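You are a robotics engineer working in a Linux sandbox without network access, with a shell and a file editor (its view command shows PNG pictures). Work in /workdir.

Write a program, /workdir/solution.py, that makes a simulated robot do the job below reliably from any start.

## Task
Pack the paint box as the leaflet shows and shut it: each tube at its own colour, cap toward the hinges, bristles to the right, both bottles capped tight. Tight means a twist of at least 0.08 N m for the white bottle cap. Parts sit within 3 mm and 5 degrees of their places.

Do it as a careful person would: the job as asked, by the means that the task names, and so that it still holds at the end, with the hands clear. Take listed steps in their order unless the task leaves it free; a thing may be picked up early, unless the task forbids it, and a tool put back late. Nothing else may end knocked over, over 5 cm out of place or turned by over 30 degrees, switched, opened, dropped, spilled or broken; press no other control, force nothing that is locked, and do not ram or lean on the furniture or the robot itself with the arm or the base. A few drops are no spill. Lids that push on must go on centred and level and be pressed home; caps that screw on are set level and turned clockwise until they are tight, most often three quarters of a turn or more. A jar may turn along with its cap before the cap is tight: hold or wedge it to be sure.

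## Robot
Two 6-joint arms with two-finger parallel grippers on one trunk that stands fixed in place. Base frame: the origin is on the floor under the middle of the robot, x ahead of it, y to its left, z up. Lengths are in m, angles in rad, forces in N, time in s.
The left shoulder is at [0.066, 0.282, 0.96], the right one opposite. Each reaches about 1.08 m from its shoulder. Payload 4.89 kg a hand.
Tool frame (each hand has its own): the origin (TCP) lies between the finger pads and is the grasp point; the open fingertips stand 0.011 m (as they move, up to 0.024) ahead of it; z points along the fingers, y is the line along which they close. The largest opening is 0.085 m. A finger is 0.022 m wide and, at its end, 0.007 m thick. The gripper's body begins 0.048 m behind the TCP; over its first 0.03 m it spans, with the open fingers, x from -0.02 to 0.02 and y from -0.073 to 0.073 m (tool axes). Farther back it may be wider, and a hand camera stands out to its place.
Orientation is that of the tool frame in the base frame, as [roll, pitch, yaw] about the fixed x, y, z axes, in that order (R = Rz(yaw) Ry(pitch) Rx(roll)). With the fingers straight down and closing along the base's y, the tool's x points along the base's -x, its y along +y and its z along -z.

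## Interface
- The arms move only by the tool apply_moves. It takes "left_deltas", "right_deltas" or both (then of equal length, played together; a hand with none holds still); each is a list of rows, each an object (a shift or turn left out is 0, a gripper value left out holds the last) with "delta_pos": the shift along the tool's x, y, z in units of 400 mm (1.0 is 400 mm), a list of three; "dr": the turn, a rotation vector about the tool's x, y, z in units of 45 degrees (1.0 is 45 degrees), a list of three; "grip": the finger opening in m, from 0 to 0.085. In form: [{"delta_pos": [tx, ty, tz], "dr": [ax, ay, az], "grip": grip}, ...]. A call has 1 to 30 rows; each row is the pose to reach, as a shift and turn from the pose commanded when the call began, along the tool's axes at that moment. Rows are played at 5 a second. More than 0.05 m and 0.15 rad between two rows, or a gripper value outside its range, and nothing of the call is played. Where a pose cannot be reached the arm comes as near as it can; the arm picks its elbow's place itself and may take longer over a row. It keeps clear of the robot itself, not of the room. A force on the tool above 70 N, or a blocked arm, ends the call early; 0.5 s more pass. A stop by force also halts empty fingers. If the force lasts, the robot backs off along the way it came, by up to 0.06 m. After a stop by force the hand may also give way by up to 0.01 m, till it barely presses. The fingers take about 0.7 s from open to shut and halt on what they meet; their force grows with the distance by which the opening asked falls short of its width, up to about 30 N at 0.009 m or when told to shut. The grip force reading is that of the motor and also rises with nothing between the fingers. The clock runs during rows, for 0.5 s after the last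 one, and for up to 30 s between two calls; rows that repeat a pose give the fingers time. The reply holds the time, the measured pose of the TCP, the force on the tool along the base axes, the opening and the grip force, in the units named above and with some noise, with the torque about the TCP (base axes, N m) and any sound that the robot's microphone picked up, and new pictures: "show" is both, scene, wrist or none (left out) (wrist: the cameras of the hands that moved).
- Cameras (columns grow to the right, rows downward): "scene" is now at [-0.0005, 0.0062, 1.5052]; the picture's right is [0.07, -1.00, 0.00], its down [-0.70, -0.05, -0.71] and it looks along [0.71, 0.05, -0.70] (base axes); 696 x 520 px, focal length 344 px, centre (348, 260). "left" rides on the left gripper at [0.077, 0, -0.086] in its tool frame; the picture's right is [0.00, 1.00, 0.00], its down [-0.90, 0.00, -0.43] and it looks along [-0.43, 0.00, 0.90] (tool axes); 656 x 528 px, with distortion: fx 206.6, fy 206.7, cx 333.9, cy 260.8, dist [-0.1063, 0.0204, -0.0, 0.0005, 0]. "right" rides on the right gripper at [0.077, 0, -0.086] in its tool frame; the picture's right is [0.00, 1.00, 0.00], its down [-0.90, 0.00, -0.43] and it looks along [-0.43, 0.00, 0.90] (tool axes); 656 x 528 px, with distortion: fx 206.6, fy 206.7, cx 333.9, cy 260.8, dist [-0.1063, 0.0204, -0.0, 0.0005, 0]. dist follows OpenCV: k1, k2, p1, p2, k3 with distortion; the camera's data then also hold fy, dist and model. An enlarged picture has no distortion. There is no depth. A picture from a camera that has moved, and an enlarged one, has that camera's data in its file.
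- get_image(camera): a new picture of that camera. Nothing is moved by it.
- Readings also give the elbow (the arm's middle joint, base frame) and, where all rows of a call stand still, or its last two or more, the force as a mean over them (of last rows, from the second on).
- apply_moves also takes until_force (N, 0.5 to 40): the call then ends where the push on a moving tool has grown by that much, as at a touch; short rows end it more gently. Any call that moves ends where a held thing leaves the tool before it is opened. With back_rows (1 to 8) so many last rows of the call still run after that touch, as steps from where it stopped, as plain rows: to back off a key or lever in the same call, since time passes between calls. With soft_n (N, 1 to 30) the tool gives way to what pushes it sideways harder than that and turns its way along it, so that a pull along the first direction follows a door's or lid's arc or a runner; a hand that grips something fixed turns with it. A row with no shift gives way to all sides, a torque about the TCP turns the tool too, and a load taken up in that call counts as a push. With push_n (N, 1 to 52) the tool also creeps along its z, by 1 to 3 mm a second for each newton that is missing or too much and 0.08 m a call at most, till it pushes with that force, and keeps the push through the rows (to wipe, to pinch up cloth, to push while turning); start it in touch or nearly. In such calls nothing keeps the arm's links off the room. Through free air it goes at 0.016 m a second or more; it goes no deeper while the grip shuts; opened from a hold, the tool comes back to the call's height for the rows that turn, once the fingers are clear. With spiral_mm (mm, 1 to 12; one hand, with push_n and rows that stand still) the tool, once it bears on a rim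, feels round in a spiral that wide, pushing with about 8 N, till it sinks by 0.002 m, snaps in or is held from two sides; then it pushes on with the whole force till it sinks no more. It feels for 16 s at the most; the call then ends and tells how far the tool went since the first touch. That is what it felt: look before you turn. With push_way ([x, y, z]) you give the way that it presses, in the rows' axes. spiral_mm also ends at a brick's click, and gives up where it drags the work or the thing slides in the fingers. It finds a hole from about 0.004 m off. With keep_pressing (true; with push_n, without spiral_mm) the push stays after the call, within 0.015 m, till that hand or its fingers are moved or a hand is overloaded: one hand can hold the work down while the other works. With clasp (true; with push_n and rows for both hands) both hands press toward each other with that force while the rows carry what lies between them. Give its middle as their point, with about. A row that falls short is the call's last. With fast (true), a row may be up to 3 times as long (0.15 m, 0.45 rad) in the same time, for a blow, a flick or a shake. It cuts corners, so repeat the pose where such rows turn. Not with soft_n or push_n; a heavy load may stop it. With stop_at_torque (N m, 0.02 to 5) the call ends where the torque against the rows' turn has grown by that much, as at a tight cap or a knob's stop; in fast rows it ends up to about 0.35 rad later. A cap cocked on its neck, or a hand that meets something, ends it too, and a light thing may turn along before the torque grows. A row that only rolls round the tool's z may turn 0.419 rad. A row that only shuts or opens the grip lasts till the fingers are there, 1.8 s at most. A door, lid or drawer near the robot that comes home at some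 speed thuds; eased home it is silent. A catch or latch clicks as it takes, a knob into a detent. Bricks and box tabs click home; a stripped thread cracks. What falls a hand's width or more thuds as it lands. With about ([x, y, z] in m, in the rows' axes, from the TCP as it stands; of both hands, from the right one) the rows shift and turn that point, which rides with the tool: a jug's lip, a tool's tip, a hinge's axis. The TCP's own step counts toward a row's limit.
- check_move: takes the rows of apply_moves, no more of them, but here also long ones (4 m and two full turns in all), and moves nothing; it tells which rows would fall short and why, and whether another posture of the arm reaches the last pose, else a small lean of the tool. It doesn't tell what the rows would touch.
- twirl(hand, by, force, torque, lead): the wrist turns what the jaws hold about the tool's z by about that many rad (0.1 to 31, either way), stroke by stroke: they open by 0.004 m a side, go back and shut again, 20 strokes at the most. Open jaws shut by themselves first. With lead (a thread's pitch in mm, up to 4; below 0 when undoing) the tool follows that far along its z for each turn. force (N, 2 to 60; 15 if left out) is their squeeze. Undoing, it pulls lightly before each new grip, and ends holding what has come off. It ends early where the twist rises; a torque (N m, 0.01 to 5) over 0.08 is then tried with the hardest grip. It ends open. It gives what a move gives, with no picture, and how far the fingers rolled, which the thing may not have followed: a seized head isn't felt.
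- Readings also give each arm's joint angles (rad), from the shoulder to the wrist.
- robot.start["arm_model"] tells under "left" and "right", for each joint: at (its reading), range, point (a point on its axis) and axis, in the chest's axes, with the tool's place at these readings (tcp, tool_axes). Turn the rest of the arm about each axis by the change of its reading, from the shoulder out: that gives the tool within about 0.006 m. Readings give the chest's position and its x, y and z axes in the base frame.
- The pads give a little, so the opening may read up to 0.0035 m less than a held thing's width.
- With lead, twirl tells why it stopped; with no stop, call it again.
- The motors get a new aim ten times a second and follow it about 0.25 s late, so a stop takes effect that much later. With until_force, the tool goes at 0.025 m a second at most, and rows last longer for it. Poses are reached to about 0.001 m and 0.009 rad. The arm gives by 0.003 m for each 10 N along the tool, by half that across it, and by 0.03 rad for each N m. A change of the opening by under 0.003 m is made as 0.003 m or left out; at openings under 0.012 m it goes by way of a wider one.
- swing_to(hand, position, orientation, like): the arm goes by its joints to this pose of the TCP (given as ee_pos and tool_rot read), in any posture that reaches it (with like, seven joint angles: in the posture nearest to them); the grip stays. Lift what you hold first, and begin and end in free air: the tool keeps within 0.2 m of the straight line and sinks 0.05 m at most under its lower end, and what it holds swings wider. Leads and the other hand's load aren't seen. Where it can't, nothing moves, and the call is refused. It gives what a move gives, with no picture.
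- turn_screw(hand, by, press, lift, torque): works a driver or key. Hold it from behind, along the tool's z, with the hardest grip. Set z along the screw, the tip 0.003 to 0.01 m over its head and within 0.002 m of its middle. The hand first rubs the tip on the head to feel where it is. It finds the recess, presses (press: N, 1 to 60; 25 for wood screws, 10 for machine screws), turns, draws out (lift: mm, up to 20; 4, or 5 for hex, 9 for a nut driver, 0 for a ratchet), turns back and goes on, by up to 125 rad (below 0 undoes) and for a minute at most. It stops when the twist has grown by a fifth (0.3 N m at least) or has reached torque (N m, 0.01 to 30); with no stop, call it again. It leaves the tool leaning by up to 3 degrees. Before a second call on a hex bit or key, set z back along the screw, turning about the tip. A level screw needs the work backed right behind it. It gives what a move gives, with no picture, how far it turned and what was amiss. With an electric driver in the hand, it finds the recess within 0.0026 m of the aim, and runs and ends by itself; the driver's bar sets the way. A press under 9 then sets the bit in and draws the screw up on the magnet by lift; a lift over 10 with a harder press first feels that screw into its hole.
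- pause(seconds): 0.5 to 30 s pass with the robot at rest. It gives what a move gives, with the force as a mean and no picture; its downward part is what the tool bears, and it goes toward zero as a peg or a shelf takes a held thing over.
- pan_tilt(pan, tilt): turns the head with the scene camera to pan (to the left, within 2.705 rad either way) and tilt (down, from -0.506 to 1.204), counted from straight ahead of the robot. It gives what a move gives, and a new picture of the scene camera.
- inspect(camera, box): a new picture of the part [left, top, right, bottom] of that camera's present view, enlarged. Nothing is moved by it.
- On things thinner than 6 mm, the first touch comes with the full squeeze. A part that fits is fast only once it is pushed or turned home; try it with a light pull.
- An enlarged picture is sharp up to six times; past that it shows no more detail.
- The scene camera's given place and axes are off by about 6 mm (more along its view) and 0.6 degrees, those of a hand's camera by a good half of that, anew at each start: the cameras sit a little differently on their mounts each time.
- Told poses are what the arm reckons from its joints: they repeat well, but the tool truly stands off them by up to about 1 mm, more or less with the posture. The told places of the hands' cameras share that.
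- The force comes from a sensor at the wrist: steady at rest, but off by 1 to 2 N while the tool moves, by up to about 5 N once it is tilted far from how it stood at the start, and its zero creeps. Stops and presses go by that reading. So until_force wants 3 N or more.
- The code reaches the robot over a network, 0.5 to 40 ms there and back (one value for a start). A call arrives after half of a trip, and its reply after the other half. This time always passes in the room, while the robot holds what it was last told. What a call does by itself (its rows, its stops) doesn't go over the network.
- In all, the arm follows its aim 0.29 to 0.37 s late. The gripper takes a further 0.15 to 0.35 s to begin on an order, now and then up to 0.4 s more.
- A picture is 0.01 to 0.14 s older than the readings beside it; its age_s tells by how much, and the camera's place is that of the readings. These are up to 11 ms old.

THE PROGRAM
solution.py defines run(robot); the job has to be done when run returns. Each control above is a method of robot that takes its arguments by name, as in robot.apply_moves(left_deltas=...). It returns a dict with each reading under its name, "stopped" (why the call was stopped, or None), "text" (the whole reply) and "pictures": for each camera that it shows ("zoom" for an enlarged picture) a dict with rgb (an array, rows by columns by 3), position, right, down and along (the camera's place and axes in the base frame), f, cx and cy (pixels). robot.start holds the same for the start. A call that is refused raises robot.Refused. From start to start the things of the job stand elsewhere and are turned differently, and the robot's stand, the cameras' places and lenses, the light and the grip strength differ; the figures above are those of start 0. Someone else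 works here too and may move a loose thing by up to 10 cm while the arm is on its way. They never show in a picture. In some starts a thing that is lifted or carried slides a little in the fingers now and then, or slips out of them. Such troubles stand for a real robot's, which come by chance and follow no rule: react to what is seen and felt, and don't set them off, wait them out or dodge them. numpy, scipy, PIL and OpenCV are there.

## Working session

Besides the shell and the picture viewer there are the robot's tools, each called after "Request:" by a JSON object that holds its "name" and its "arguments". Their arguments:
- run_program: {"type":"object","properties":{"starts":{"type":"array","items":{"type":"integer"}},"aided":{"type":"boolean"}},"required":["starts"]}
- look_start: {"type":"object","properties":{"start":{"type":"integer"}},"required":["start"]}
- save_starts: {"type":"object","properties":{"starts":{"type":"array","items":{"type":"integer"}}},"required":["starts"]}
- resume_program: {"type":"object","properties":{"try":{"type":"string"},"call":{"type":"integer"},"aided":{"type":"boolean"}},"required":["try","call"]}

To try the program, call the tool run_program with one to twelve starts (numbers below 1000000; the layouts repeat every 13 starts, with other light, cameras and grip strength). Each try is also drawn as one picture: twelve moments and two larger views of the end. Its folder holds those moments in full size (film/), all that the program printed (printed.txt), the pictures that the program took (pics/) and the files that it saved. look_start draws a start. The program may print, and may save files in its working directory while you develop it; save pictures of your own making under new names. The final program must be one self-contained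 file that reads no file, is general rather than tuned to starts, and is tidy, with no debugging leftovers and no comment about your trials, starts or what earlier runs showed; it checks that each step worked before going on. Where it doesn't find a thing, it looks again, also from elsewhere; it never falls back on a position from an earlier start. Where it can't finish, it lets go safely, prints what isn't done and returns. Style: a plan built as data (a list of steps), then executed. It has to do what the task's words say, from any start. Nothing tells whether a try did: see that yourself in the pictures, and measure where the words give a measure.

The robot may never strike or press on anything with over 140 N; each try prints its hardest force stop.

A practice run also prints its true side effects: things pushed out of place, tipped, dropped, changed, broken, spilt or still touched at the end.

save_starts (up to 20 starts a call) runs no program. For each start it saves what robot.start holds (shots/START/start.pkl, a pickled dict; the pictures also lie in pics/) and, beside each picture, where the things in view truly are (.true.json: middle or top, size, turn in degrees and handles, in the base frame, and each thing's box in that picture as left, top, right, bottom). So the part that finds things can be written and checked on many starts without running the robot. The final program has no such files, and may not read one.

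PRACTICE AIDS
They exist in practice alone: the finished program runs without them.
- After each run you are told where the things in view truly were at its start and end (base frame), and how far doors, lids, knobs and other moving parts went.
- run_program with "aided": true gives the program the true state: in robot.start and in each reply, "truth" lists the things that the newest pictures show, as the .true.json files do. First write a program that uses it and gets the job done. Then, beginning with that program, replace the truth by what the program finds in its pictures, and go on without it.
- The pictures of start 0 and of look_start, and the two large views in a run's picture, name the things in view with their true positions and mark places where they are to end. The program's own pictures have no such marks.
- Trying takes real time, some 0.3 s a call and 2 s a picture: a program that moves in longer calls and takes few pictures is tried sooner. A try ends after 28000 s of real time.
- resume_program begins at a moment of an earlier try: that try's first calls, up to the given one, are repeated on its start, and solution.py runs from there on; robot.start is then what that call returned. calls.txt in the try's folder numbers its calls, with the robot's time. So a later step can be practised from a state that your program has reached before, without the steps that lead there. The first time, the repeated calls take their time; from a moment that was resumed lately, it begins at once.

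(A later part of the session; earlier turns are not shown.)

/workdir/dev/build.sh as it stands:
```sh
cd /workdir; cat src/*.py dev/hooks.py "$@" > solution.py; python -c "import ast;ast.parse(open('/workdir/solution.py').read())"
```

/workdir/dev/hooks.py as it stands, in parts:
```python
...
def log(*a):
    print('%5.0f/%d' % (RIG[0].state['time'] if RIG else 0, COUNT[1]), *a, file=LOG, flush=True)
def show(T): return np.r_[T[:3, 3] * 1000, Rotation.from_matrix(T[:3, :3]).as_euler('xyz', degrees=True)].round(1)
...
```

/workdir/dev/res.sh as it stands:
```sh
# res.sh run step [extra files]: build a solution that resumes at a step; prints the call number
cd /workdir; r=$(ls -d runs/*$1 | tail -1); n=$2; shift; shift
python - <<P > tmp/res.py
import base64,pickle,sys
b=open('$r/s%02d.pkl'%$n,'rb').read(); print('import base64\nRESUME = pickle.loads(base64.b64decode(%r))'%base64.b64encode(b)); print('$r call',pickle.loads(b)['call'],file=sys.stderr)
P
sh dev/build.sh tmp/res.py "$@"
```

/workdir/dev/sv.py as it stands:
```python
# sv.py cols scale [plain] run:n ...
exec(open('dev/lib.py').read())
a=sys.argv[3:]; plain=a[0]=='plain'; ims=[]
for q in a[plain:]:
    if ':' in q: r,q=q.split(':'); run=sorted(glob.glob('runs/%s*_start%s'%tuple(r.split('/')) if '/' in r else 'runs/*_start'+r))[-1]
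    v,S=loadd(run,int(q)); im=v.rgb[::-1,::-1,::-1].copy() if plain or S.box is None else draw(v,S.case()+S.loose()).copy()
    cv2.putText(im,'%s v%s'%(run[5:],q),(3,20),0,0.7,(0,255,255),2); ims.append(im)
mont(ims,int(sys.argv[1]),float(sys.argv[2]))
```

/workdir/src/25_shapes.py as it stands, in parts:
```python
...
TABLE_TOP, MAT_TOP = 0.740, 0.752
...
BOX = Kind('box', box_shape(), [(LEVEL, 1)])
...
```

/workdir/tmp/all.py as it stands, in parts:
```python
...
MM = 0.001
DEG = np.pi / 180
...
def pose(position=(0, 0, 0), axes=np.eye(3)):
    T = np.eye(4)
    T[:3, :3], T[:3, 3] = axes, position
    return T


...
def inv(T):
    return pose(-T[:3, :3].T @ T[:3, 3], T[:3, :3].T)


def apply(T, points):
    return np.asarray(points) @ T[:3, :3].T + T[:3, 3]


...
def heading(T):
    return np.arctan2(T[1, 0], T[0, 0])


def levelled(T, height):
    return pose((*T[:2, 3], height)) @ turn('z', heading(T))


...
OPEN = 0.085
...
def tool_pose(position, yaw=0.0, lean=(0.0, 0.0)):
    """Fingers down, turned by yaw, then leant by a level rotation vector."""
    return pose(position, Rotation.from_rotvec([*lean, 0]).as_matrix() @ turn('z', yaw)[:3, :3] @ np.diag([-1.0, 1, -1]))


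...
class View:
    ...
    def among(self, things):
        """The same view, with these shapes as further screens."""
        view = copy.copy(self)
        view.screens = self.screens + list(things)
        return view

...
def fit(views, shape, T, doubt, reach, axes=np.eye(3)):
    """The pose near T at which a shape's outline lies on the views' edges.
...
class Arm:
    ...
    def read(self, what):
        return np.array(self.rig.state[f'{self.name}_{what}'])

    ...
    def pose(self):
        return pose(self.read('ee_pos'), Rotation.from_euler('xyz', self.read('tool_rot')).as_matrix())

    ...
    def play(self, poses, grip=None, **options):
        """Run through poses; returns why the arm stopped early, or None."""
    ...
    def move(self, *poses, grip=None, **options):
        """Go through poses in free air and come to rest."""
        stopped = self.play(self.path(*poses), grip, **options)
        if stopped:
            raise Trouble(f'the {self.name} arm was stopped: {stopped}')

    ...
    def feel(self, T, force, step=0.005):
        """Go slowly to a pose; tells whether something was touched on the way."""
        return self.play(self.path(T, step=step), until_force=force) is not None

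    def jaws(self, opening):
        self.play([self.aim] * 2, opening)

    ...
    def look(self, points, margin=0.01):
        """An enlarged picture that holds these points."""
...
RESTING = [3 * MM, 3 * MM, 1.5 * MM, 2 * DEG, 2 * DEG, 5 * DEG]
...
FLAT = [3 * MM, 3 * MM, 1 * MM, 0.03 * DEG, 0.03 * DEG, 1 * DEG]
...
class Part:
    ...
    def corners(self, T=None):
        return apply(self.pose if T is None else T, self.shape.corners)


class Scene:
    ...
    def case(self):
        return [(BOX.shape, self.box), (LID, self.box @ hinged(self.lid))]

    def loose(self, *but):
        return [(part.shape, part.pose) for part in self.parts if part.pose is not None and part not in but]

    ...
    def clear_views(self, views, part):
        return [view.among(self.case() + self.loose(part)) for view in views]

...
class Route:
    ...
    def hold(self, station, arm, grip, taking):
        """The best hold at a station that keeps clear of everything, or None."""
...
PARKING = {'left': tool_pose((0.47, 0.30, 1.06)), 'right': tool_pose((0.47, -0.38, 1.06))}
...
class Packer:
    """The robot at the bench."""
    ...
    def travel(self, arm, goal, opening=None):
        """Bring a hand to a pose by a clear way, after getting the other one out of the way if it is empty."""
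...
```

```bash
cd /workdir && cat runs/014_start4/log.txt | cut -c1-200
```

```text
  417/305 travel keys [] pose-aim [-0.4  0.7 -0.2] [-0.   0.1 -0. ] cam-aim [-0.83  1.72  0.19] 0.046
  418/307 pause keys [] pose-aim [-0.3  0.7 -0.1] [-0.   0.1 -0.1] cam-aim [-0.71  1.7   0.21] 0.031
  419/309 pause keys [] pose-aim [-0.3  0.7 -0.1] [-0.   0.1 -0.1] cam-aim [-0.71  1.69  0.21] 0.026
  420/311 pause keys [] pose-aim [-0.3  0.7 -0.1] [-0.   0.1 -0.1] cam-aim [-0.71  1.7   0.21] 0.054
  421/313 (0, 0, -0.03) keys [] pose-aim [ 0.   0.6 -0.4] [-0.   0.1 -0.1] cam-aim [-0.43  1.89 -0.12] 0.022
  422/315    pause keys [] pose-aim [ 0.1  0.6 -0.3] [-0.   0.1 -0.1] cam-aim [-0.31  1.79 -0.  ] 0.051
  423/317 (0, 0, 0.03) keys [] pose-aim [-0.3  0.6 -0.1] [-0.   0.1 -0.1] cam-aim [-0.62  1.7   0.1 ] 0.052
  424/319    pause keys [] pose-aim [-0.3  0.6 -0.3] [-0.   0.1 -0.1] cam-aim [-0.62  1.7   0.1 ] 0.047
  426/321 (0.01, 0, 0) keys [] pose-aim [-0.7  0.   0. ] [-0.   0.1 -0.1] cam-aim [-0.72  1.48  0.6 ] 0.038
  427/323    pause keys [] pose-aim [-0.8  0.1  0. ] [-0.   0.1 -0.1] cam-aim [-0.81  1.48  0.61] 0.023
  428/325 (0, 0.01, 0) keys [] pose-aim [-0.4  0.2 -0.6] [-0.   0.1 -0. ] cam-aim [-0.74  1.47 -0.23] 0.025
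  429/327    pause keys [] pose-aim [-0.4  0.1 -0.5] [-0.   0.1 -0. ] cam-aim [-0.72  1.39 -0.01] 0.053
  430/329 (-0.002, 0, 0) keys [] pose-aim [-0.2 -0.1 -0.4] [-0.   0.1 -0.1] cam-aim [-0.4   1.08 -0.29] 0.054
  431/331    pause keys [] pose-aim [-0.3 -0.2 -0.5] [-0.   0.1 -0.1] cam-aim [-0.42  0.96 -0.31] 0.049
  432/333 (0, -0.002, 0) keys [] pose-aim [ 0.1  0.3 -0.6] [-0.   0.1 -0.1] cam-aim [-0.23  1.2  -0.32] 0.051
  433/335    pause keys [] pose-aim [ 0.1  0.3 -0.6] [-0.   0.1 -0.1] cam-aim [-0.23  1.19 -0.32] 0.046
  434/337 (0, 0, -0.002) keys [] pose-aim [-0.1  0.3 -0.2] [-0.   0.1 -0.1] cam-aim [-0.21  1.5  -0.  ] 0.047
  436/339    pause keys [] pose-aim [-0.1  0.3 -0.2] [-0.   0.1 -0.1] cam-aim [-0.21  1.5   0.11] 0.032
  437/341 (0, 0, -0.01) keys [] pose-aim [ 0.   0.2 -0.1] [-0.   0.1 -0.1] cam-aim [-0.23  1.57  0.08] 0.033
  438/343    pause keys [] pose-aim [0.1 0.2 0. ] [-0.   0.1 -0.1] cam-aim [-0.21  1.57  0.3 ] 0.028
  439/345 (0.0005, 0, 0) keys [] pose-aim [-0.4  0.2  0. ] [-0.   0.1 -0.1] cam-aim [-0.72  1.57  0.19] 0.03
  440/347    pause keys [] pose-aim [-0.4  0.2  0. ] [-0.   0.1 -0.1] cam-aim [-0.72  1.57  0.19] 0.048
  441/349 (0.0005, 0, 0) keys [] pose-aim [ 0.2  0.5 -0.1] [-0.   0.1 -0.1] cam-aim [-0.14  1.56  0.08] 0.039
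  442/351    pause keys [] pose-aim [0.2 0.5 0. ] [-0.   0.1 -0.1] cam-aim [-0.12  1.56  0.2 ] 0.024
  443/353 (0.0005, 0, 0) keys [] pose-aim [-0.3  0.5  0. ] [-0.   0.1 -0.1] cam-aim [-0.62  1.56  0.09] 0.026
  444/355    pause keys [] pose-aim [-0.3  0.5  0. ] [-0.   0.1 -0.1] cam-aim [-0.62  1.56  0.09] 0.054
  446/357 (0, 0.0005, 0) keys [] pose-aim [-0.3  0.   0. ] [-0.   0.1 -0.1] cam-aim [-0.62  1.06  0.09] 0.045
  447/359    pause keys [] pose-aim [-0.3  0.   0. ] [-0.   0.1 -0.1] cam-aim [-0.62  1.06  0.09] 0.03
  448/361 (0, 0.0005, 0) keys [] pose-aim [-0.7  0.5  0. ] [-0.   0.1 -0.1] cam-aim [-1.02  1.77  0.19] 0.032
  449/363    pause keys [] pose-aim [-0.7  0.5  0. ] [-0.   0.1 -0.1] cam-aim [-1.02  1.76  0.19] 0.05
  450/365 (0, 0.0005, 0) keys [] pose-aim [-0.7  0.   0. ] [-0.   0.1 -0.1] cam-aim [-1.02  1.26  0.19] 0.052
  451/367    pause keys [] pose-aim [-0.7  0.   0. ] [-0.   0.1 -0.1] cam-aim [-1.02  1.26  0.19] 0.046
  452/369 slow down keys [] pose-aim [-0.4  0.2 -0.1] [-0.   0.1 -0.1] cam-aim [-0.84  1.4  -0.12] 0.048
  454/371 slow down keys [] pose-aim [-0.5  0.1  0. ] [-0.   0.1 -0.1] cam-aim [-0.91  1.15  0.2 ] 0.049
  455/373 slow down keys [] pose-aim [-0.4  0.1 -0.1] [-0.   0.1 -0.1] cam-aim [-0.91  1.41  0.01] 0.051
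  456/375 slow down keys [] pose-aim [-0.4  0.1 -0.1] [-0.   0.1 -0.1] cam-aim [-0.78  1.19  0.03] 0.052
  456/375 route cap 0s r(0.80,-0.25) y-0 l0/-0 o12 c0.0 | r(0.80,-0.25) y-0 l0/-0 o6 c0.0
  458/377   settled v1 cap [76, 83] [  0.1  -1.2   0.    0.    0.  -91.9]
  458/377 route cap 0s r(0.80,-0.26) y-2 l0/-0 o12 c0.0 | r(0.80,-0.26) y-2 l0/-0 o6 c0.0
  459/379   settled v2 cap [69, 77] [ 0.4 -0.1 -0.   0.  -0.   0. ]
  465/384   feel False [-0.55 -0.31 -0.19] [-0.1  0.   0. ]
  467/385   jaws 16.0 -> 24.8 22.9 [-0.2 -0.2  0.1]
  468/386 route cap 0s r(0.80,-0.26) y-2 l0/0 o6 c0.1
  468/387   load v3 [65, 65] [ 0.04 -0.01  0.01  0.    0.   -0.  ]
  491/396 == step 15 screw a cap on tight
  491/396 route cap 0s r(0.77,-0.01) y-2 l0/0 o6 c0.0
  492/398   load v6 [74, 75] [-0.04 -0.04  0.    0.    0.   -0.  ]
  492/398   box v6 True [ 0.7 -0.6  0.4 -0.   0.   0.3]
  497/403   load v7 [75, 76] [0.02 0.02 0.   0.   0.   0.  ]
  497/403   box v7 True [-0.1 -0.5  0.1  0.  -0.   0. ]
  504/408    > apply_moves stopped in row 9 (right hand): the force on the tool changed by as much as was asked; the commanded pose now lies on the row's line, as far along as the tool got
  504/408   feel True [ 0.83 -0.25  6.87] [-0.8  0.1  0.4]
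  504/409   load v8 [76, 78] [0.02 0.01 0.   0.   0.   0.  ]
  504/409 cap set [129.4 -52.8  56.9  -0.3   0.2   0.3]
  553/410    > twirl fingers rolled: 9.46 | strokes: 6 | stopped: the twist at the wrist rose to the torque asked for
  553/410 the twist at the wrist rose to the torque asked for 0.0376 [129.7 -53.1  71.5 179.4   0.  -41.6]
  554/412   settled v9 cap [46, 51] [ -0.1  -0.7   0.    0.1  -0.6 -48.7]
  554/412 cap end [129.7 -53.4  52.4   0.   -0.   -0.3]
  554/412 == step 14 screw a cap on tight
  554/412 route cap 0s r(0.81,-0.08) y60 l0/-0 o12 c0.6 | r(0.77,0.03) y-2 l0/0 o6 c0.0
  557/414   settled v10 cap [55, 61] [ -0.7  -2.2   0.    0.    0.  -91.9]
  557/414 route cap 0s r(0.81,-0.08) y58 l0/0 o12 c0.6 | r(0.77,0.03) y-2 l0/0 o6 c0.0
  558/416   settled v11 cap [69, 77] [-0.2  0.  -0.  -0.   0.  -0. ]
  565/421   feel False [0.05 0.11 0.21] [-0.1  0.3  0.1]
  566/422   jaws 16.0 -> 24.4 23.1 [0.  0.  0.4]
  567/423 route cap 0s r(0.77,0.03) y-1 l-0/0 o6 c0.0
  571/425   load v12 [77, 77] [ 0.16 -0.03  0.03 -0.    0.   -0.  ]
  571/425   box v12 True [ 0.7  0.6 -0.3  0.   0.  -0.1]
  576/430   load v13 [78, 79] [-0.01 -0.03  0.03 -0.    0.   -0.  ]
  576/430   box v13 True [-0.3  0.5 -0.7  0.  -0.  -0. ]
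  583/435    > apply_moves stopped in row 10 (right hand): the force on the tool changed by as much as was asked; the commanded pose now lies on the row's line, as far along as the tool got
  583/435   feel True [0.07 0.43 7.51] [0.2 0.7 0.3]
  583/436   load v14 [77, 79] [-0.04  0.06  0.02 -0.    0.   -0.  ]
  583/436 cap set [ 83.5 -54.4  57.5   0.   -0.  -60. ]
  632/437    > twirl fingers rolled: 9.46 | strokes: 6 | stopped: the twist at the wrist rose to the torque asked for
  632/437 the twist at the wrist rose to the torque asked for 0.038 [  83.1  -54.    73.9 -179.4   -0.2  -43.8]
  633/439   settled v15 cap [40, 43] [ 0.3 -0.7 -0.  -0.3  0.4 13.9]
  633/439 cap end [ 83.6 -54.8  54.2  -0.   -0.   -0.1]
  633/439 == step 16 lay a brush in the racks
  633/439 route brush 0s l(0.69,-0.17) y88 l-0/0 o12 c0.3 | l(0.80,0.21) y88 l0/-0 o6 c1.0
  640/442   settled v16 brush [64, 64] [ 1.   0.7 -0.1  0.3  0.4  0.2]
  647/447   feel False [-0.05 -0.02  0.15] [-1.2 -1.1  0.2]
  648/448   jaws -0.4 -> 8.5 28.6 [-1.  -0.8  0.7]
  650/449 route brush 0s l(0.80,0.21) y88 l0/-0 o6 c0.9
  653/451   load v17 [64, 65] [-0.07 -0.04  0.01 -0.   -0.    0.1 ]
  653/451   box v17 True [-0.5  0.7 -0.2  0.   0.  -0.3]
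  658/456   load v18 [62, 63] [-0.02 -0.13  0.02 -0.   -0.    0.2 ]
  658/456   box v18 True [ 0.1 -0.2 -0.2  0.   0.   0. ]
  665/461   feel False [ 0.45  0.41 -0.22] [-0.8 -0.9  0.4]
  666/462   jaws 14.6 -> 14.4 0.2 [-0.8 -1.1  0.2]
  668/464   box v19 True [ 0.1  0.4 -0.  -0.  -0.   0. ]
  668/464 seated brush True [-0.1  0.7 -0.8 -0.1  0.1 -0.1]
  668/464 == step 17 lay a brush in the racks
  668/464 route brush 0s l(0.77,-0.17) y89 l-19/0 o12 c0.5 | l(0.78,0.21) y88 l-20/1 o6 c0.8
  672/466   settled v20 brush [61, 70] [ 1.3 -0.2 -0.  -0.  -0.7 -0.5]
  678/471   feel False [ 0.35 -0.15  0.56] [-0.1 -2.8  0.3]
  680/472   jaws -0.4 -> 8.8 28.8 [-0.3 -2.9  0.6]
  681/473 route brush 0s l(0.78,0.21) y88 l-20/1 o6 c0.8
  685/475   load v21 [58, 67] [-1.67 -0.18  6.14 -0.    6.    0.  ]
  685/475   box v21 True [-0.1 -0.5 -0.6 -0.  -0.  -0. ]
  687/476 route brush 0s l(0.78,0.21) y88 l-14/0 o6 c0.4
  688/478   load v22 [66, 67] [-0.07  0.04  0.    0.   -0.   -0.  ]
  688/478   box v22 True [-0.1 -0.2 -0.1 -0.  -0.  -0.1]
  693/483   load v23 [65, 64] [ 0.01 -0.04 -0.   -0.    0.    0.1 ]
  693/483   box v23 True [0.2 0.1 0.3 0.  0.  0. ]
  699/488   feel False [ 0.11 -0.52 -0.36] [-0.7 -2.2 -0.3]
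  701/489   jaws 14.6 -> 14.8 0.1 [-0.9 -2.4  0.3]
  702/491   box v24 True [-0.1  0.   0.2 -0.  -0.  -0.1]
  702/491 seated brush True [ 1.4 -0.3 -0.5 -0.   0.1  0.3]
  702/491 == step 18 lay a brush in the racks
  702/491 route brush 2s l(0.74,-0.16) y95 l-30/23 o12 c2.4 | l(0.76,0.21) y94 l-30/23 o3 c2.8
  708/493   settled v25 brush [72, 64] [ 1.3 -0.1 -0.   0.3  0.2  0.2]
  714/498   feel False [-0.2   0.56  0.53] [ 1.1 -3.3 -0.9]
  716/499   jaws -0.4 -> 8.8 28.5 [ 1.2 -2.9 -0.3]
  717/500 route brush 0s l(0.76,0.21) y95 l-31/23 o3 c2.2
  721/502   load v26 [72, 60] [ 0.18 -0.36  0.02  0.2  -0.   -0.3 ]
  721/502   box v26 True [ 0.5 -0.5 -1.5  0.   0.   0. ]
  726/507   load v27 [68, 72] [ 0.01 -0.    0.01  0.1  -0.   -0.2 ]
  726/507   box v27 True [-0.5 -0.1  1.3 -0.  -0.   0.1]
  732/512   feel False [-0.11  0.39  0.5 ] [ 1.  -3.1 -0.5]
  734/513   jaws 11.1 -> 11.6 0.0 [ 1.1 -3.2 -0.7]
  735/515   box v28 True [ 0.5 -0.3 -0.5  0.   0.  -0.3]
  735/515 seated brush True [-0.4 -0.6  0.5 -0.4 -0.5  1.8]
  735/515 == step 19 shut the lid
  740/517 lid 95.78420456052062
  746/522   feel False [ 0.02 -0.17  0.14] [-1.9 -0.7  1.2]
  749/523   jaws 34.0 -> 40.0 17.4 [-1.9  1.7  1.1]
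  751/524 arc 82.95788962330337 [-0.3  0.6 -0.5] [ 0.35 -0.15  0.29] 0.04
  752/525 arc 67.56631169864272 [-1.3  0.1 -1.7] [ 0.09 -0.08  0.36] 0.04
  754/526 arc 52.174733773982034 [ 1.4 -1.3 -4.1] [ 0.11 -0.21  0.13] 0.04
  756/527 arc 36.783155849321346 [ 3.3 -2.2 -3.7] [ 0.1  -0.17  0.16] 0.04
  758/528 arc 21.391577924660684 [ 3.8 -2.1 -2.7] [ 0.02 -0.25  0.15] 0.04
  760/529 arc 6.0 [-2.4 -2.2  0.8] [ 0.09 -0.24  0.32] 0.04
  763/530    > apply_moves stopped in row 14 (left hand): the force on the tool changed by as much as was asked; the commanded pose now lies on the row's line, as far along as the tool got
  763/530 down [-0.57  0.22  6.64] [-1.8 -0.7  2.2]
  765/531   jaws 60.0 -> 59.5 0.1 [-1.9 -1.1  0.9]
  766/533 lid 0.6220404608754685
  773/535    > apply_moves stopped in row 17 (left hand): the force on the tool changed by as much as was asked; the commanded pose now lies on the row's line, as far along as the tool got
  773/535   feel True [ 0.19  0.37 22.19] [-1.2 -0.9  1.2]
  773/535 press 2.188266843392017
  774/536    > apply_moves stopped in row 6 (left hand): the force on the tool changed by as much as was asked; the commanded pose now lies on the row's line, as far along as the tool got
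  774/536   feel True [ 0.19  0.37 22.19] [-1.8 -0.9  1.9]
  774/536 press 2.188266843392017
  776/537    > apply_moves stopped in row 6 (left hand): the force on the tool changed by as much as was asked; the commanded pose now lies on the row's line, as far along as the tool got
  776/537   feel True [ 0.19  0.37 22.19] [-1.7 -0.8  2.1]
  776/537 press 2.188266843392017
  778/538    > apply_moves stopped in row 6 (left hand): the force on the tool changed by as much as was asked; the commanded pose now lies on the row's line, as far along as the tool got
  778/538   feel True [ 0.09  0.27 22.19] [-1.3 -1.   2.3]
  778/538 press 2.188266843392017
  782/541 lid 0.6343173339100958
```

```bash
cd /workdir && ls runs/014_start4/film; python dev/sv.py 3 0.8 plain 4:4 5 9 15 28 31
```

```text
00_413s.png
01_436s.png
02_459s.png
03_484s.png
04_553s.png
05_583s.png
06_632s.png
07_665s.png
08_701s.png
09_740s.png
10_779s.png
11_785s.png
```

View /workdir/tmp/a.png

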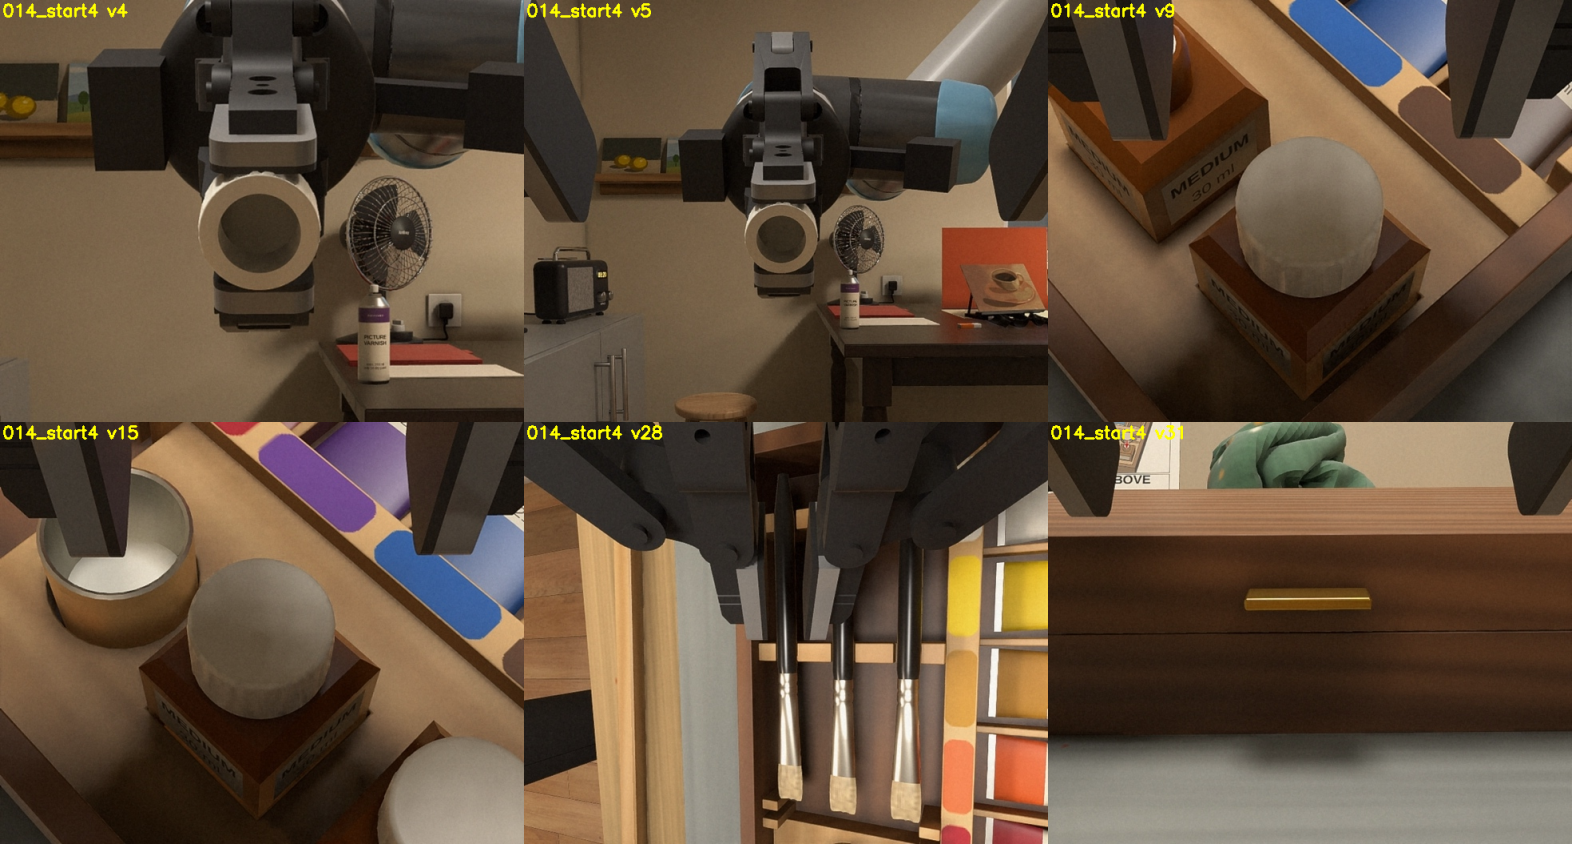

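View /workdir/runs/014_start4/film.png

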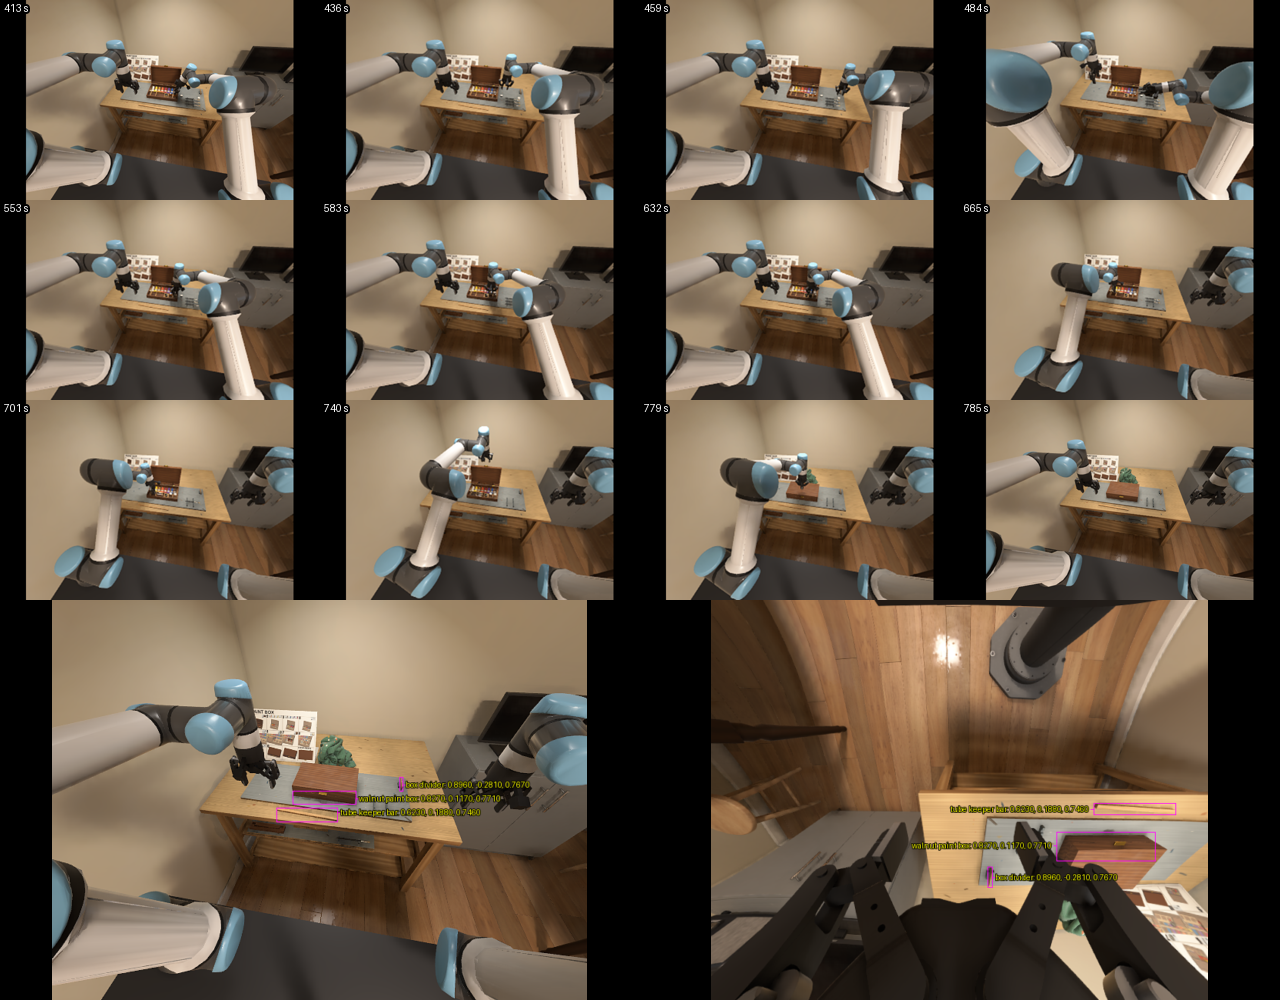

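```bash
cd /workdir && cat > dev/x3.py <<'E'
_plan = plan
def leaflet(pk):
    S=pk.scene; L=pk.rig.left
    pk.travel(L,tool_pose(apply(S.bench,(-0.33,-0.05,0.26))),OPEN)
    T=tool_pose(apply(S.bench,(-0.33,0.07,0.235)),heading(S.bench)+np.pi/2,S.bench[:2,0]*45*DEG)
    L.move(T)
    L.look(apply(S.bench,[(-.53,.27,-.01),(-.15,.27,-.01),(-.53,.33,.27),(-.15,.33,.27)]))
    for z,y in ((.17,.30),(.11,.27),(.05,.24)):
        for x in (-.47,-.385,-.30,-.215):
            L.look(apply(S.bench,[(x,y,z)]),.05)
    L.move(tool_pose(apply(S.bench,(-0.33,-0.05,0.26))))
def profile(pk):
    L,R=pk.rig.arms
    L.move(tool_pose((0.6,0.3,1.06),-90*DEG)); L.move(tool_pose((0.6,0.12,1.08),-90*DEG,(-60*DEG,0)))
    R.move(tool_pose((0.6,-0.15,1.06),90*DEG)); R.move(tool_pose((0.6,-0.08,0.93),90*DEG))
    for w in (.010,.018,.026,.040):
        R.jaws(w); v=L.look(apply(R.pose,[(0,-.07,.03),(0,.07,.03),(0,0,-.08)]),.005)
        pickle.dump((R.pose,R.width),open('r%03d.pkl'%v.n,'wb'))
    R.move(tool_pose((0.6,-0.15,1.06),90*DEG)); R.move(PARKING['right'],grip=OPEN)
    L.move(tool_pose((0.6,0.3,1.06),-90*DEG)); L.move(PARKING['left'])
_release=Packer.release
def release(pk,hold):
    arm=hold.arm; part=arm.held; S=pk.scene
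    def peek(tag):
        v=arm.look(part.corners(),.012); vs=S.clear_views([v],part)
        b=fit([v.among(S.case()[1:]+S.loose())],BOX.shape,levelled(S.box,MAT_TOP),FLAT,3*MM)
        log(tag,v.n,show(inv(b)@fit(vs,part.shape,part.pose,RESTING,3*MM)),'thought',show(inv(S.box)@part.pose))
    peek('before'); arm.jaws(hold.opening); peek('opened'); _release(pk,hold)
Packer.release=release
def plan(scene):
    p=_plan(scene); return p[:4]+[('l',leaflet),('p',profile)]
E
sh dev/res.sh 012_start4 7 dev/x3.py
```

```text
runs/012_start4 call 157
```

Request:
{"name": "resume_program", "arguments": {"try": "012_start4", "call": 157}}

```text
start 4: the program ran to its end; ended at 317 s after 76 calls; force stops 0; side effects: paints keeper is still touched; picture: runs/015_start4/film.png
truly, at the start (base frame, m): walnut paint box middle [0.829, 0.116, 0.771], turned -92.0 degrees; small white paint tube middle [0.9, 0.451, 0.758], turned -87.0 degrees; small yellow paint tube middle [0.758, 0.395, 0.758], turned -87.0 degrees; small ochre paint tube middle [0.896, 0.329, 0.758], turned -92.0 degrees; small orange paint tube middle [0.762, 0.517, 0.758], turned -97.0 degrees; small crimson paint tube middle [0.898, 0.39, 0.758], turned -97.0 degrees; small violet paint tube middle [0.756, 0.334, 0.758], turned -97.0 degrees; small blue paint tube middle [0.76, 0.456, 0.758], turned -92.0 degrees; small umber paint tube middle [0.902, 0.512, 0.758], turned -92.0 degrees; tube keeper bar middle [0.67, 0.103, 0.759], turned 81.0 degrees; box divider middle [0.896, -0.281, 0.767], turned -92.0 degrees; box dipper middle [0.61, -0.232, 0.755], turned 35.0 degrees; square medium bottle middle [0.927, -0.102, 0.777], turned -92.0 degrees; square medium bottle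 middle [0.924, -0.18, 0.777], turned 17.0 degrees; short black brush middle [0.689, -0.184, 0.768], turned -92.0 degrees; short black brush middle [0.729, -0.186, 0.768], turned -92.0 degrees
truly, at the end (base frame, m): walnut paint box middle [0.829, 0.116, 0.771], turned -92.0 degrees; small white paint tube middle [0.879, 0.24, 0.764], turned -91.0 degrees; small yellow paint tube middle [0.878, 0.205, 0.764], turned -92.0 degrees; small ochre paint tube middle [0.877, 0.169, 0.764], turned -92.0 degrees; small orange paint tube middle [0.876, 0.133, 0.764], turned -92.0 degrees; small crimson paint tube middle [0.875, 0.097, 0.764], turned -92.0 degrees; small violet paint tube middle [0.874, 0.062, 0.764], turned -92.0 degrees; small blue paint tube middle [0.872, 0.025, 0.764], turned -92.0 degrees; small umber paint tube middle [0.871, -0.01, 0.764], turned -92.0 degrees; tube keeper bar middle [0.842, 0.116, 0.825], turned 88.0 degrees; box divider middle [0.896, -0.281, 0.767], turned -92.0 degrees; box dipper middle [0.61, -0.232, 0.755], turned 35.0 degrees; square medium bottle middle [0.927, -0.102, 0.777], turned -92.0 degrees; square medium bottle middle [0.924, -0.18, 0.777], turned 17.0 degrees; short black brush middle [0.689, -0.184, 0.768], turned -92.0 degrees; short black brush middle [0.729, -0.186, 0.768], turned -92.0 degrees
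not done: lay the keeper bar over the tubes the keeper bar did not go in
```

```bash
cd /workdir && cat runs/015_start4/log.txt | cut -c1-200
```

```text
    0/157 == step 7 lay the blue tube in its slot
    0/157 route blue tube 0s l(0.78,0.46) y-2 l-2/-15 o12 c0.2 | l(0.90,0.03) y-2 l-0/-15 o6 c0.7
  225/159   settled v1 blue tube [83, 90] [ 1.6 -1.2  0.  -0.1  1.2  0.2]
  232/164   feel False [-0.1  0.2  0. ] [-0.6 -0.6  0.9]
  233/165   jaws 17.0 -> 20.8 9.1 [-1.2 -0.1  0.7]
  234/166 route blue tube 0s l(0.90,0.03) y-2 l-1/-15 o6 c0.7
  238/168   load v2 [82, 88] [ 0.2 -0.1  0.4 -0.   0.  -0.1]
  238/168   box v2 True [ 0.9 -0.7 -0.3 -0.  -0.  -0.1]
  243/173   load v3 [88, 90] [-0.1 -0.1  0.3 -0.  -0.  -0.1]
  243/173   box v3 True [-0.1 -0.2 -0.   0.   0.   0. ]
  250/178   feel False [ 0.3 -0.5  0.5] [-0.9 -0.5  0.2]
  250/179 before 4 [91.  47.3 14.6  8.9  0.5  0.2] thought [91.1 46.9 15.4  8.1 -0.   0.1]
  252/180   jaws 27.5 -> 27.2 0.1 [-0.5 -0.5  0.5]
  252/181 opened 5 [91.  46.8 12.6  7.7  0.2  0.2] thought [91.1 46.9 15.4  8.1 -0.   0.1]
  253/182   jaws 27.5 -> 27.2 0.1 [-0.5 -1.  -0.2]
  254/184   box v6 True [ 0.1  0.3  0.   0.  -0.   0. ]
  254/184 seated blue tube True [ 0.4  0.6 -0.1  0.1  0.1  0.3]
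  254/184 == step 8 lay the umber tube in its slot
  254/184 route umber tube 0s l(0.93,0.51) y-2 l-3/-14 o12 c0.1 | l(0.89,-0.01) y-2 l-0/-15 o2 c1.2
  259/186   settled v7 umber tube [76, 88] [ 1.4 -0.4 -0.9  1.1  2.7 -0.1]
  265/191   feel False [-0.3  0.5 -0.5] [-0.8 -0.5  0.3]
  267/192   jaws 17.0 -> 20.8 8.1 [-1.1 -0.3  0.2]
  268/193 route umber tube 0s l(0.89,-0.01) y-2 l-0/-15 o2 c1.2
  273/195   load v8 [76, 82] [ 0.5 -0.3  0.4 -0.   0.  -0.2]
  273/195   box v8 True [ 0.4 -0.5  0.4 -0.  -0.   0.1]
  278/200   load v9 [79, 86] [-0.1  0.   0.2 -0.   0.  -0.1]
  278/200   box v9 True [-0.3  0.2 -0.2  0.   0.  -0.1]
  284/205   feel False [0.1 0.1 0.4] [-0.8 -0.4  0.1]
  284/206 before 10 [125.7  46.8  14.7   8.   -0.3  -0.3] thought [125.7  46.6  15.3   7.9   0.1  -0.1]
  286/207   jaws 24.0 -> 24.1 0.1 [-0.8 -0.4  0.4]
  286/208 opened 11 [126.   46.9  11.7   8.    0.2   0. ] thought [125.7  46.6  15.3   7.9   0.1  -0.1]
  287/209   jaws 24.0 -> 24.1 0.1 [-0.8 -0.8  0.5]
  288/211   box v12 True [ 0.1 -0.6  0.2 -0.   0.   0.2]
  288/211 seated umber tube True [-0.8  0.4 -0.8  0.3  0.  -0.2]
  288/211 == step 9 lay the keeper bar over the tubes
  288/211 route keeper bar 0s l(0.67,0.07) y81 l-1/1 o12 c0.3 | l(0.84,0.08) y88 l0/0 o6 c0.8
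  292/213   settled v13 keeper bar [60, 49] [-1.6  0.1  0.5 -0.5 -1.2 -0.1]
  299/218   feel False [-0.4 -0.4 -0.3] [-0.4 -0.4  0.1]
  300/219   jaws 3.0 -> 12.0 24.7 [-0.7 -0.8  0.3]
  301/220 route keeper bar 0s l(0.84,0.08) y88 l-0/-0 o6 c1.0
  303/222   load v14 [67, 66] [ 0.5 -0.  -0.  -0.   0.   0. ]
  303/222   box v14 True [-0.3  1.2 -0.9  0.   0.  -0.1]
  308/227   load v15 [67, 70] [ 0.1 -0.1 -0.  -0.  -0.   0. ]
  308/227   box v15 True [ 0.3 -0.   0.2  0.   0.   0. ]
  316/232    > apply_moves stopped in row 9 (left hand): the force on the tool changed by as much as was asked; the commanded pose now lies on the row's line, as far along as the tool got
  316/232   feel True [0.2 0.8 7. ] [-0.4 -0.7  1.2]
  317/233 TROUBLE the keeper bar did not go in [60, 49] [70, 72]
```

```bash
cd /workdir && python dev/sv.py 3 0.8 4:13 14 15; ls runs/015_start4/film runs/015_start4/pics | tr '\n' ' '; cat dev/e1.py | head -42
```

```text
runs/015_start4/film: 00_0s.png 01_18s.png 02_58s.png 03_80s.png 04_97s.png 05_116s.png 06_136s.png 07_161s.png 08_191s.png 09_238s.png 10_280s.png 11_317s.png  runs/015_start4/pics: 185_zoom.json 185_zoom.png 188_zoom.json 188_zoom.png 198_zoom.json 198_zoom.png 203_zoom.json 203_zoom.png 209_zoom.json 209_zoom.png 212_zoom.json 212_zoom.png 215_zoom.json 215_zoom.png 217_zoom.json 217_zoom.png 227_zoom.json 227_zoom.png 232_zoom.json 232_zoom.png 239_zoom.json 239_zoom.png 241_zoom.json 241_zoom.png 244_zoom.json 244_zoom.png 246_zoom.json 246_zoom.png 256_zoom.json 256_zoom.png 261_zoom.json 261_zoom.png def orbit(a,name,P,size,views):
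    for k,(yaw,el,d) in enumerate(views):
        T=orb(P,yaw,el,d); U=a.aim.copy(); U[2,3]=max(U[2,3],0.87); U2=T.copy(); U2[2,3]=max(U2[2,3],0.87)
        if not a.reaches(T): print('skip',name,k); continue
        r=a.play(a.path(U,U2,T,step=0.12,swing=0.4)+[T]*4,fast=True)
        if r: print(name,k,r)
        save(a.look([P],size/2.4),'%s%d'%(name,k))
def run(robot):
    x=Rig(robot); L,R=x.left,x.right
    t={a['name']+str(i if 'bottle' in a['name'] or 'brush' in a['name'] else ''):a['centre'] for i,a in enumerate(robot.start['truth'])}
    R.play(R.path(tool_pose([0.62,-0.4,1.05])))
    if abs(t['walnut paint box'][1]-0.01)<0.002 and t['box dipper'][0]<0.85:
        orbit(L,'tube',[0.746,0.286,0.76],0.11,[(60,45,0.16),(0,70,0.16),(-45,40,0.16),(-90,25,0.18),(-90,65,0.16),(-140,50,0.17)])
        orbit(L,'lbox',[0.80,0.06,0.77],0.3,[(-80,55,0.19),(0,65,0.19),(60,60,0.19)])
        orbit(L,'lid',[0.92,0.1,0.89],0.36,[(0,20,0.3),(-45,30,0.3),(-80,20,0.3)])
        orbit(L,'bar',[0.677,0.14,0.76],0.08,[(-90,30,0.16),(-45,60,0.16),(0,40,0.16)])
        L.play(L.path(tool_pose([0.76,0.55,0.85])))
        for w in (0.085,0.05,0.03,0.012):
            L.settle(w,4); save(L.look(apply(L.pose,[[0,0.05,0.01],[0,-0.05,0.01]])),'fl%d'%(w*1000))
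        L.play(L.path(tool_pose([0.6,0.45,1.0])))
        orbit(R,'rbox',[0.80,-0.06,0.77],0.3,[(-60,60,0.19),(0,65,0.19),(80,55,0.19)])
        orbit(R,'bot',[0.914,-0.187,0.78],0.08,[(80,25,0.17),(40,50,0.16),(0,20,0.17)])
        orbit(R,'cap',[0.870,-0.314,0.758],0.05,[(0,35,0.16),(0,65,0.16),(70,50,0.16)])
        orbit(R,'dip',[0.817,-0.415,0.767],0.06,[(70,30,0.16),(0,70,0.16),(-70,50,0.16)])
        orbit(R,'div',[0.905,-0.385,0.767],0.10,[(-70,35,0.16),(0,60,0.16),(70,40,0.16)])
        orbit(R,'bru',[0.695,-0.295,0.768],0.17,[(70,40,0.18),(0,25,0.17),(0,70,0.17),(-70,50,0.18)])
        R.play(R.path(tool_pose([0.70,-0.55,0.85])))
        for w in (0.085,0.05,0.03,0.012):
            R.settle(w,4); save(R.look(apply(R.pose,[[0,0.05,0.01],[0,-0.05,0.01]])),'fr%d'%(w*1000))
    else:
        # reversed box: can it be turned?
        c=np.array(t['walnut paint box']); yaw=[a['yaw'] for a in robot.start['truth'] if 'walnut' in a['name']][0]*DEG
        B=pose([c[0],c[1],0.752])@turn('z',yaw)
        G=B@tool_pose([0.156,-0.04,0.038+0.008],-90*DEG)
        print(L.reaches(G),L.linkage.solve(G))
        L.play(L.path(tool_pose([0.7,0.35,1.1]),shift(z=0.28)@G,shift(z=0.05)@G),grip=0.03); say(L)
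        save(L.look([c],0.2),'top')
        L.play(L.path(G,step=0.01),until_force=8); L.settle(0.0,3); say(L,'grip')
        for k in range(1,5):
            L.play([pose(c)@turn('z',(k*10-j)*DEG)@pose(-c)@G for j in (7.5,5,2.5,0)]); say(L,'turn')
            print([(a['centre'],a['yaw']) for a in robot.inspect(camera='scene',box=[250,150,450,330])['truth'] if 'walnut' in a['name']])
        L.settle(0.03,3); L.play(L.path(shift(z=0.1)@L.aim))
```

View /workdir/tmp/a.png

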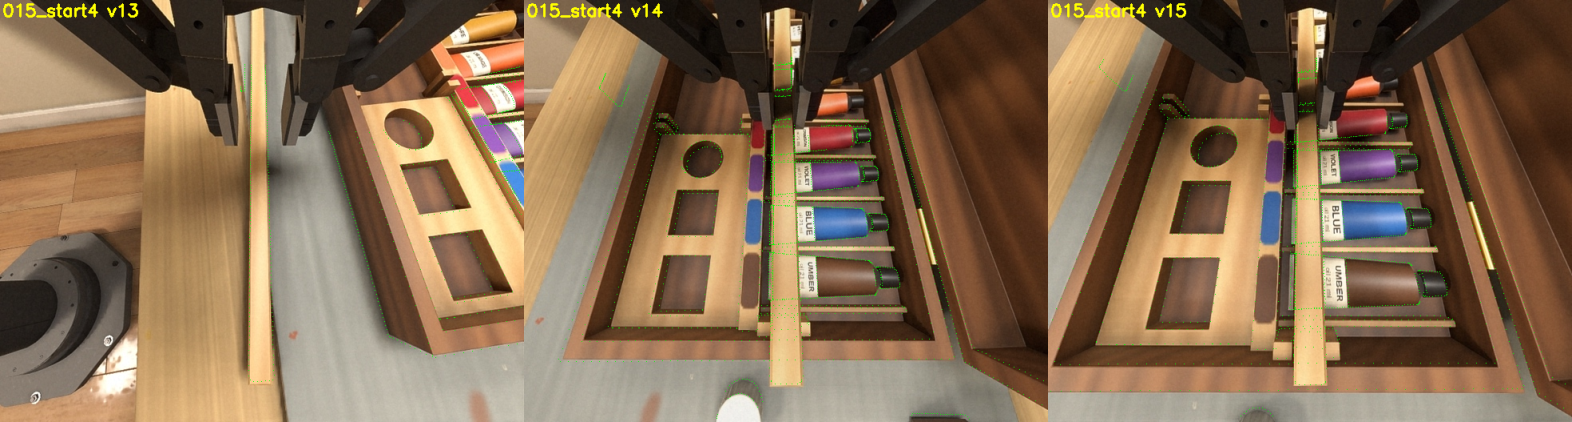

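```bash
cd /workdir && cat > dev/x4.py <<'E'
_ins=Packer.insert
def insert(pk,part,hold,seat):
    try: return _ins(pk,part,hold,seat)
    except Trouble:
        arm=hold.arm; S=pk.scene
        arm.feel(hold.tool,6,step=.002)
        ends=apply(S.box,[(.149,.013,.03)]) if part is S.bar else apply(S.box,[(.01,-.09,.03),(.01,-.015,.03)])
        arm.look(ends,.02); log('torque',arm.read('wrist_torque'))
        for f in (8,15,25,35):
            arm.play([arm.aim]*8,push_n=f); arm.aim=arm.pose
            log('push',f,(arm.pose-hold.tool)[:3,3]*1000,arm.read('force'),arm.read('wrist_torque'))
            if arm.pose[2,3]-hold.tool[2,3]<.001: break
        arm.look(ends,.02); part.pose=arm.pose@arm.in_hand
        return True
Packer.insert=insert
Packer.release=_release
def plan(scene):
    p=_plan(scene); return p[:2]+[('l',leaflet),('p',profile)]
E
sh dev/res.sh 015_start4 9 dev/x3.py dev/x4.py
```

```text
runs/015_start4 call 211
```

Request:
{"name": "resume_program", "arguments": {"try": "015_start4", "call": 211}}

```text
start 4: the program ran to its end; ended at 359 s after 54 calls; force stops 0; side effects: none; picture: runs/016_start4/film.png
truly, at the start (base frame, m): walnut paint box middle [0.829, 0.116, 0.771], turned -92.0 degrees; small white paint tube middle [0.9, 0.451, 0.758], turned -87.0 degrees; small yellow paint tube middle [0.758, 0.395, 0.758], turned -87.0 degrees; small ochre paint tube middle [0.896, 0.329, 0.758], turned -92.0 degrees; small orange paint tube middle [0.762, 0.517, 0.758], turned -97.0 degrees; small crimson paint tube middle [0.898, 0.39, 0.758], turned -97.0 degrees; small violet paint tube middle [0.756, 0.334, 0.758], turned -97.0 degrees; small blue paint tube middle [0.76, 0.456, 0.758], turned -92.0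 degrees; small umber paint tube middle [0.902, 0.512, 0.758], turned -92.0 degrees; tube keeper bar middle [0.67, 0.103, 0.759], turned 81.0 degrees; box divider middle [0.896, -0.281, 0.767], turned -92.0 degrees; box dipper middle [0.61, -0.232, 0.755], turned 35.0 degrees; square medium bottle middle [0.927, -0.102, 0.777], turned -92.0 degrees; square medium bottle middle [0.924, -0.18, 0.777], turned 17.0 degrees; short black brush middle [0.689, -0.184, 0.768], turned -92.0 degrees; short black brush middle [0.729, -0.186, 0.768], turned -92.0 degrees
truly, at the end (base frame, m): walnut paint box middle [0.829, 0.116, 0.771], turned -92.0 degrees; small white paint tube middle [0.879, 0.24, 0.764], turned -91.0 degrees; small yellow paint tube middle [0.878, 0.205, 0.764], turned -92.0 degrees; small ochre paint tube middle [0.877, 0.169, 0.764], turned -92.0 degrees; small orange paint tube middle [0.876, 0.133, 0.764], turned -92.0 degrees; small crimson paint tube middle [0.875, 0.097, 0.764], turned -92.0 degrees; small violet paint tube middle [0.874, 0.062, 0.764], turned -92.0 degrees; small blue paint tube middle [0.872, 0.025, 0.764], turned -92.0 degrees; small umber paint tube middle [0.871, -0.01, 0.764], turned -92.0 degrees; tube keeper bar middle [0.637, 0.194, 0.747], turned 88.0 degrees; box divider middle [0.896, -0.281, 0.767], turned -92.0 degrees; box dipper middle [0.61, -0.232, 0.755], turned 35.0 degrees; square medium bottle middle [0.927, -0.102, 0.777], turned -92.0 degrees; square medium bottle middle [0.924, -0.18, 0.777], turned 17.0 degrees; short black brush middle [0.689, -0.184, 0.768], turned -92.0 degrees; short black brush middle [0.729, -0.186, 0.768], turned -92.0 degrees
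not done: lay the keeper bar over the tubes the keeper bar is not where it was
not done: slide the divider in the divider is not where it was
```

```bash
cd /workdir && cat runs/016_start4/log.txt | cut -c1-200
```

```text
    0/211 == step 9 lay the keeper bar over the tubes
    0/211 route keeper bar 0s l(0.67,0.07) y81 l-1/1 o12 c0.3 | l(0.84,0.08) y88 l0/0 o6 c0.8
  292/213   settled v1 keeper bar [61, 41] [-1.6  0.4  0.4 -0.5 -1.2  0. ]
  299/218   feel False [-0.4  0.7 -0.1] [-0.8 -0.2 -0.1]
  300/219   jaws 3.0 -> 12.0 24.6 [-0.7 -0.3  0.1]
  301/220 route keeper bar 0s l(0.84,0.09) y88 l-0/0 o6 c1.2
  303/222   load v2 [58, 67] [-2.5 -0.2 -8.6 -0.  -0.5  0.2]
  303/222   box v2 True [-0.4  1.3 -0.9  0.   0.  -0.2]
  305/223 route keeper bar 2s l^(0.63,0.09) y88 l44/-1 o6 c1.5 | r^(0.64,0.17) y-92 l25/-1 o12 c2.7 | r(0.84,0.03) y88 l20/-1 o6 c3.1
  310/225   load v3 [52, 67] [ 4.   0.1  7.4  0.  -0.5 -0. ]
  313/227   feel False [ 1.5  0.2 -0.7] [-2.   4.  -0.4]
  315/228    > apply_moves heard: thud
  315/228   jaws 18.0 -> 17.9 0.1 [-1.9  4.5 -0.3]
  316/229 route keeper bar 0s l(0.63,0.09) y88 l25/-1 o12 c0.7 | l(0.84,0.09) y88 l-20/1 o6 c1.1
  318/231   settled v4 keeper bar [35, 18] [-0.9 -2.2  3.7 -0.  45.  -0.1]
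  318/231 TROUBLE the keeper bar is not where it was [35, 18] [35, 18]
  318/231 == step 10 slide the divider in
  318/231 route divider 0s l(0.67,0.19) y90 l-1/2 o12 c0.4 | l(0.77,0.11) y-2 l0/-0 o6 c0.0
  320/233   settled v5 divider [29, 31] [ 0.8  2.8 -0.1  1.1 -2.4 -1.6]
  320/233 TROUBLE the divider is not where it was [29, 31] [29, 31]
  343/254   jaws 10.0 -> 10.0 0.1 [ 0.3 -0.2 -0.3]
  344/256   jaws 18.0 -> 17.9 0.0 [-0.2 -0.4  0.2]
  346/258   jaws 26.0 -> 26.0 0.1 [-0.1 -0.3  0. ]
  347/260   jaws 40.0 -> 40.0 0.0 [0.3 0.  0.2]
```

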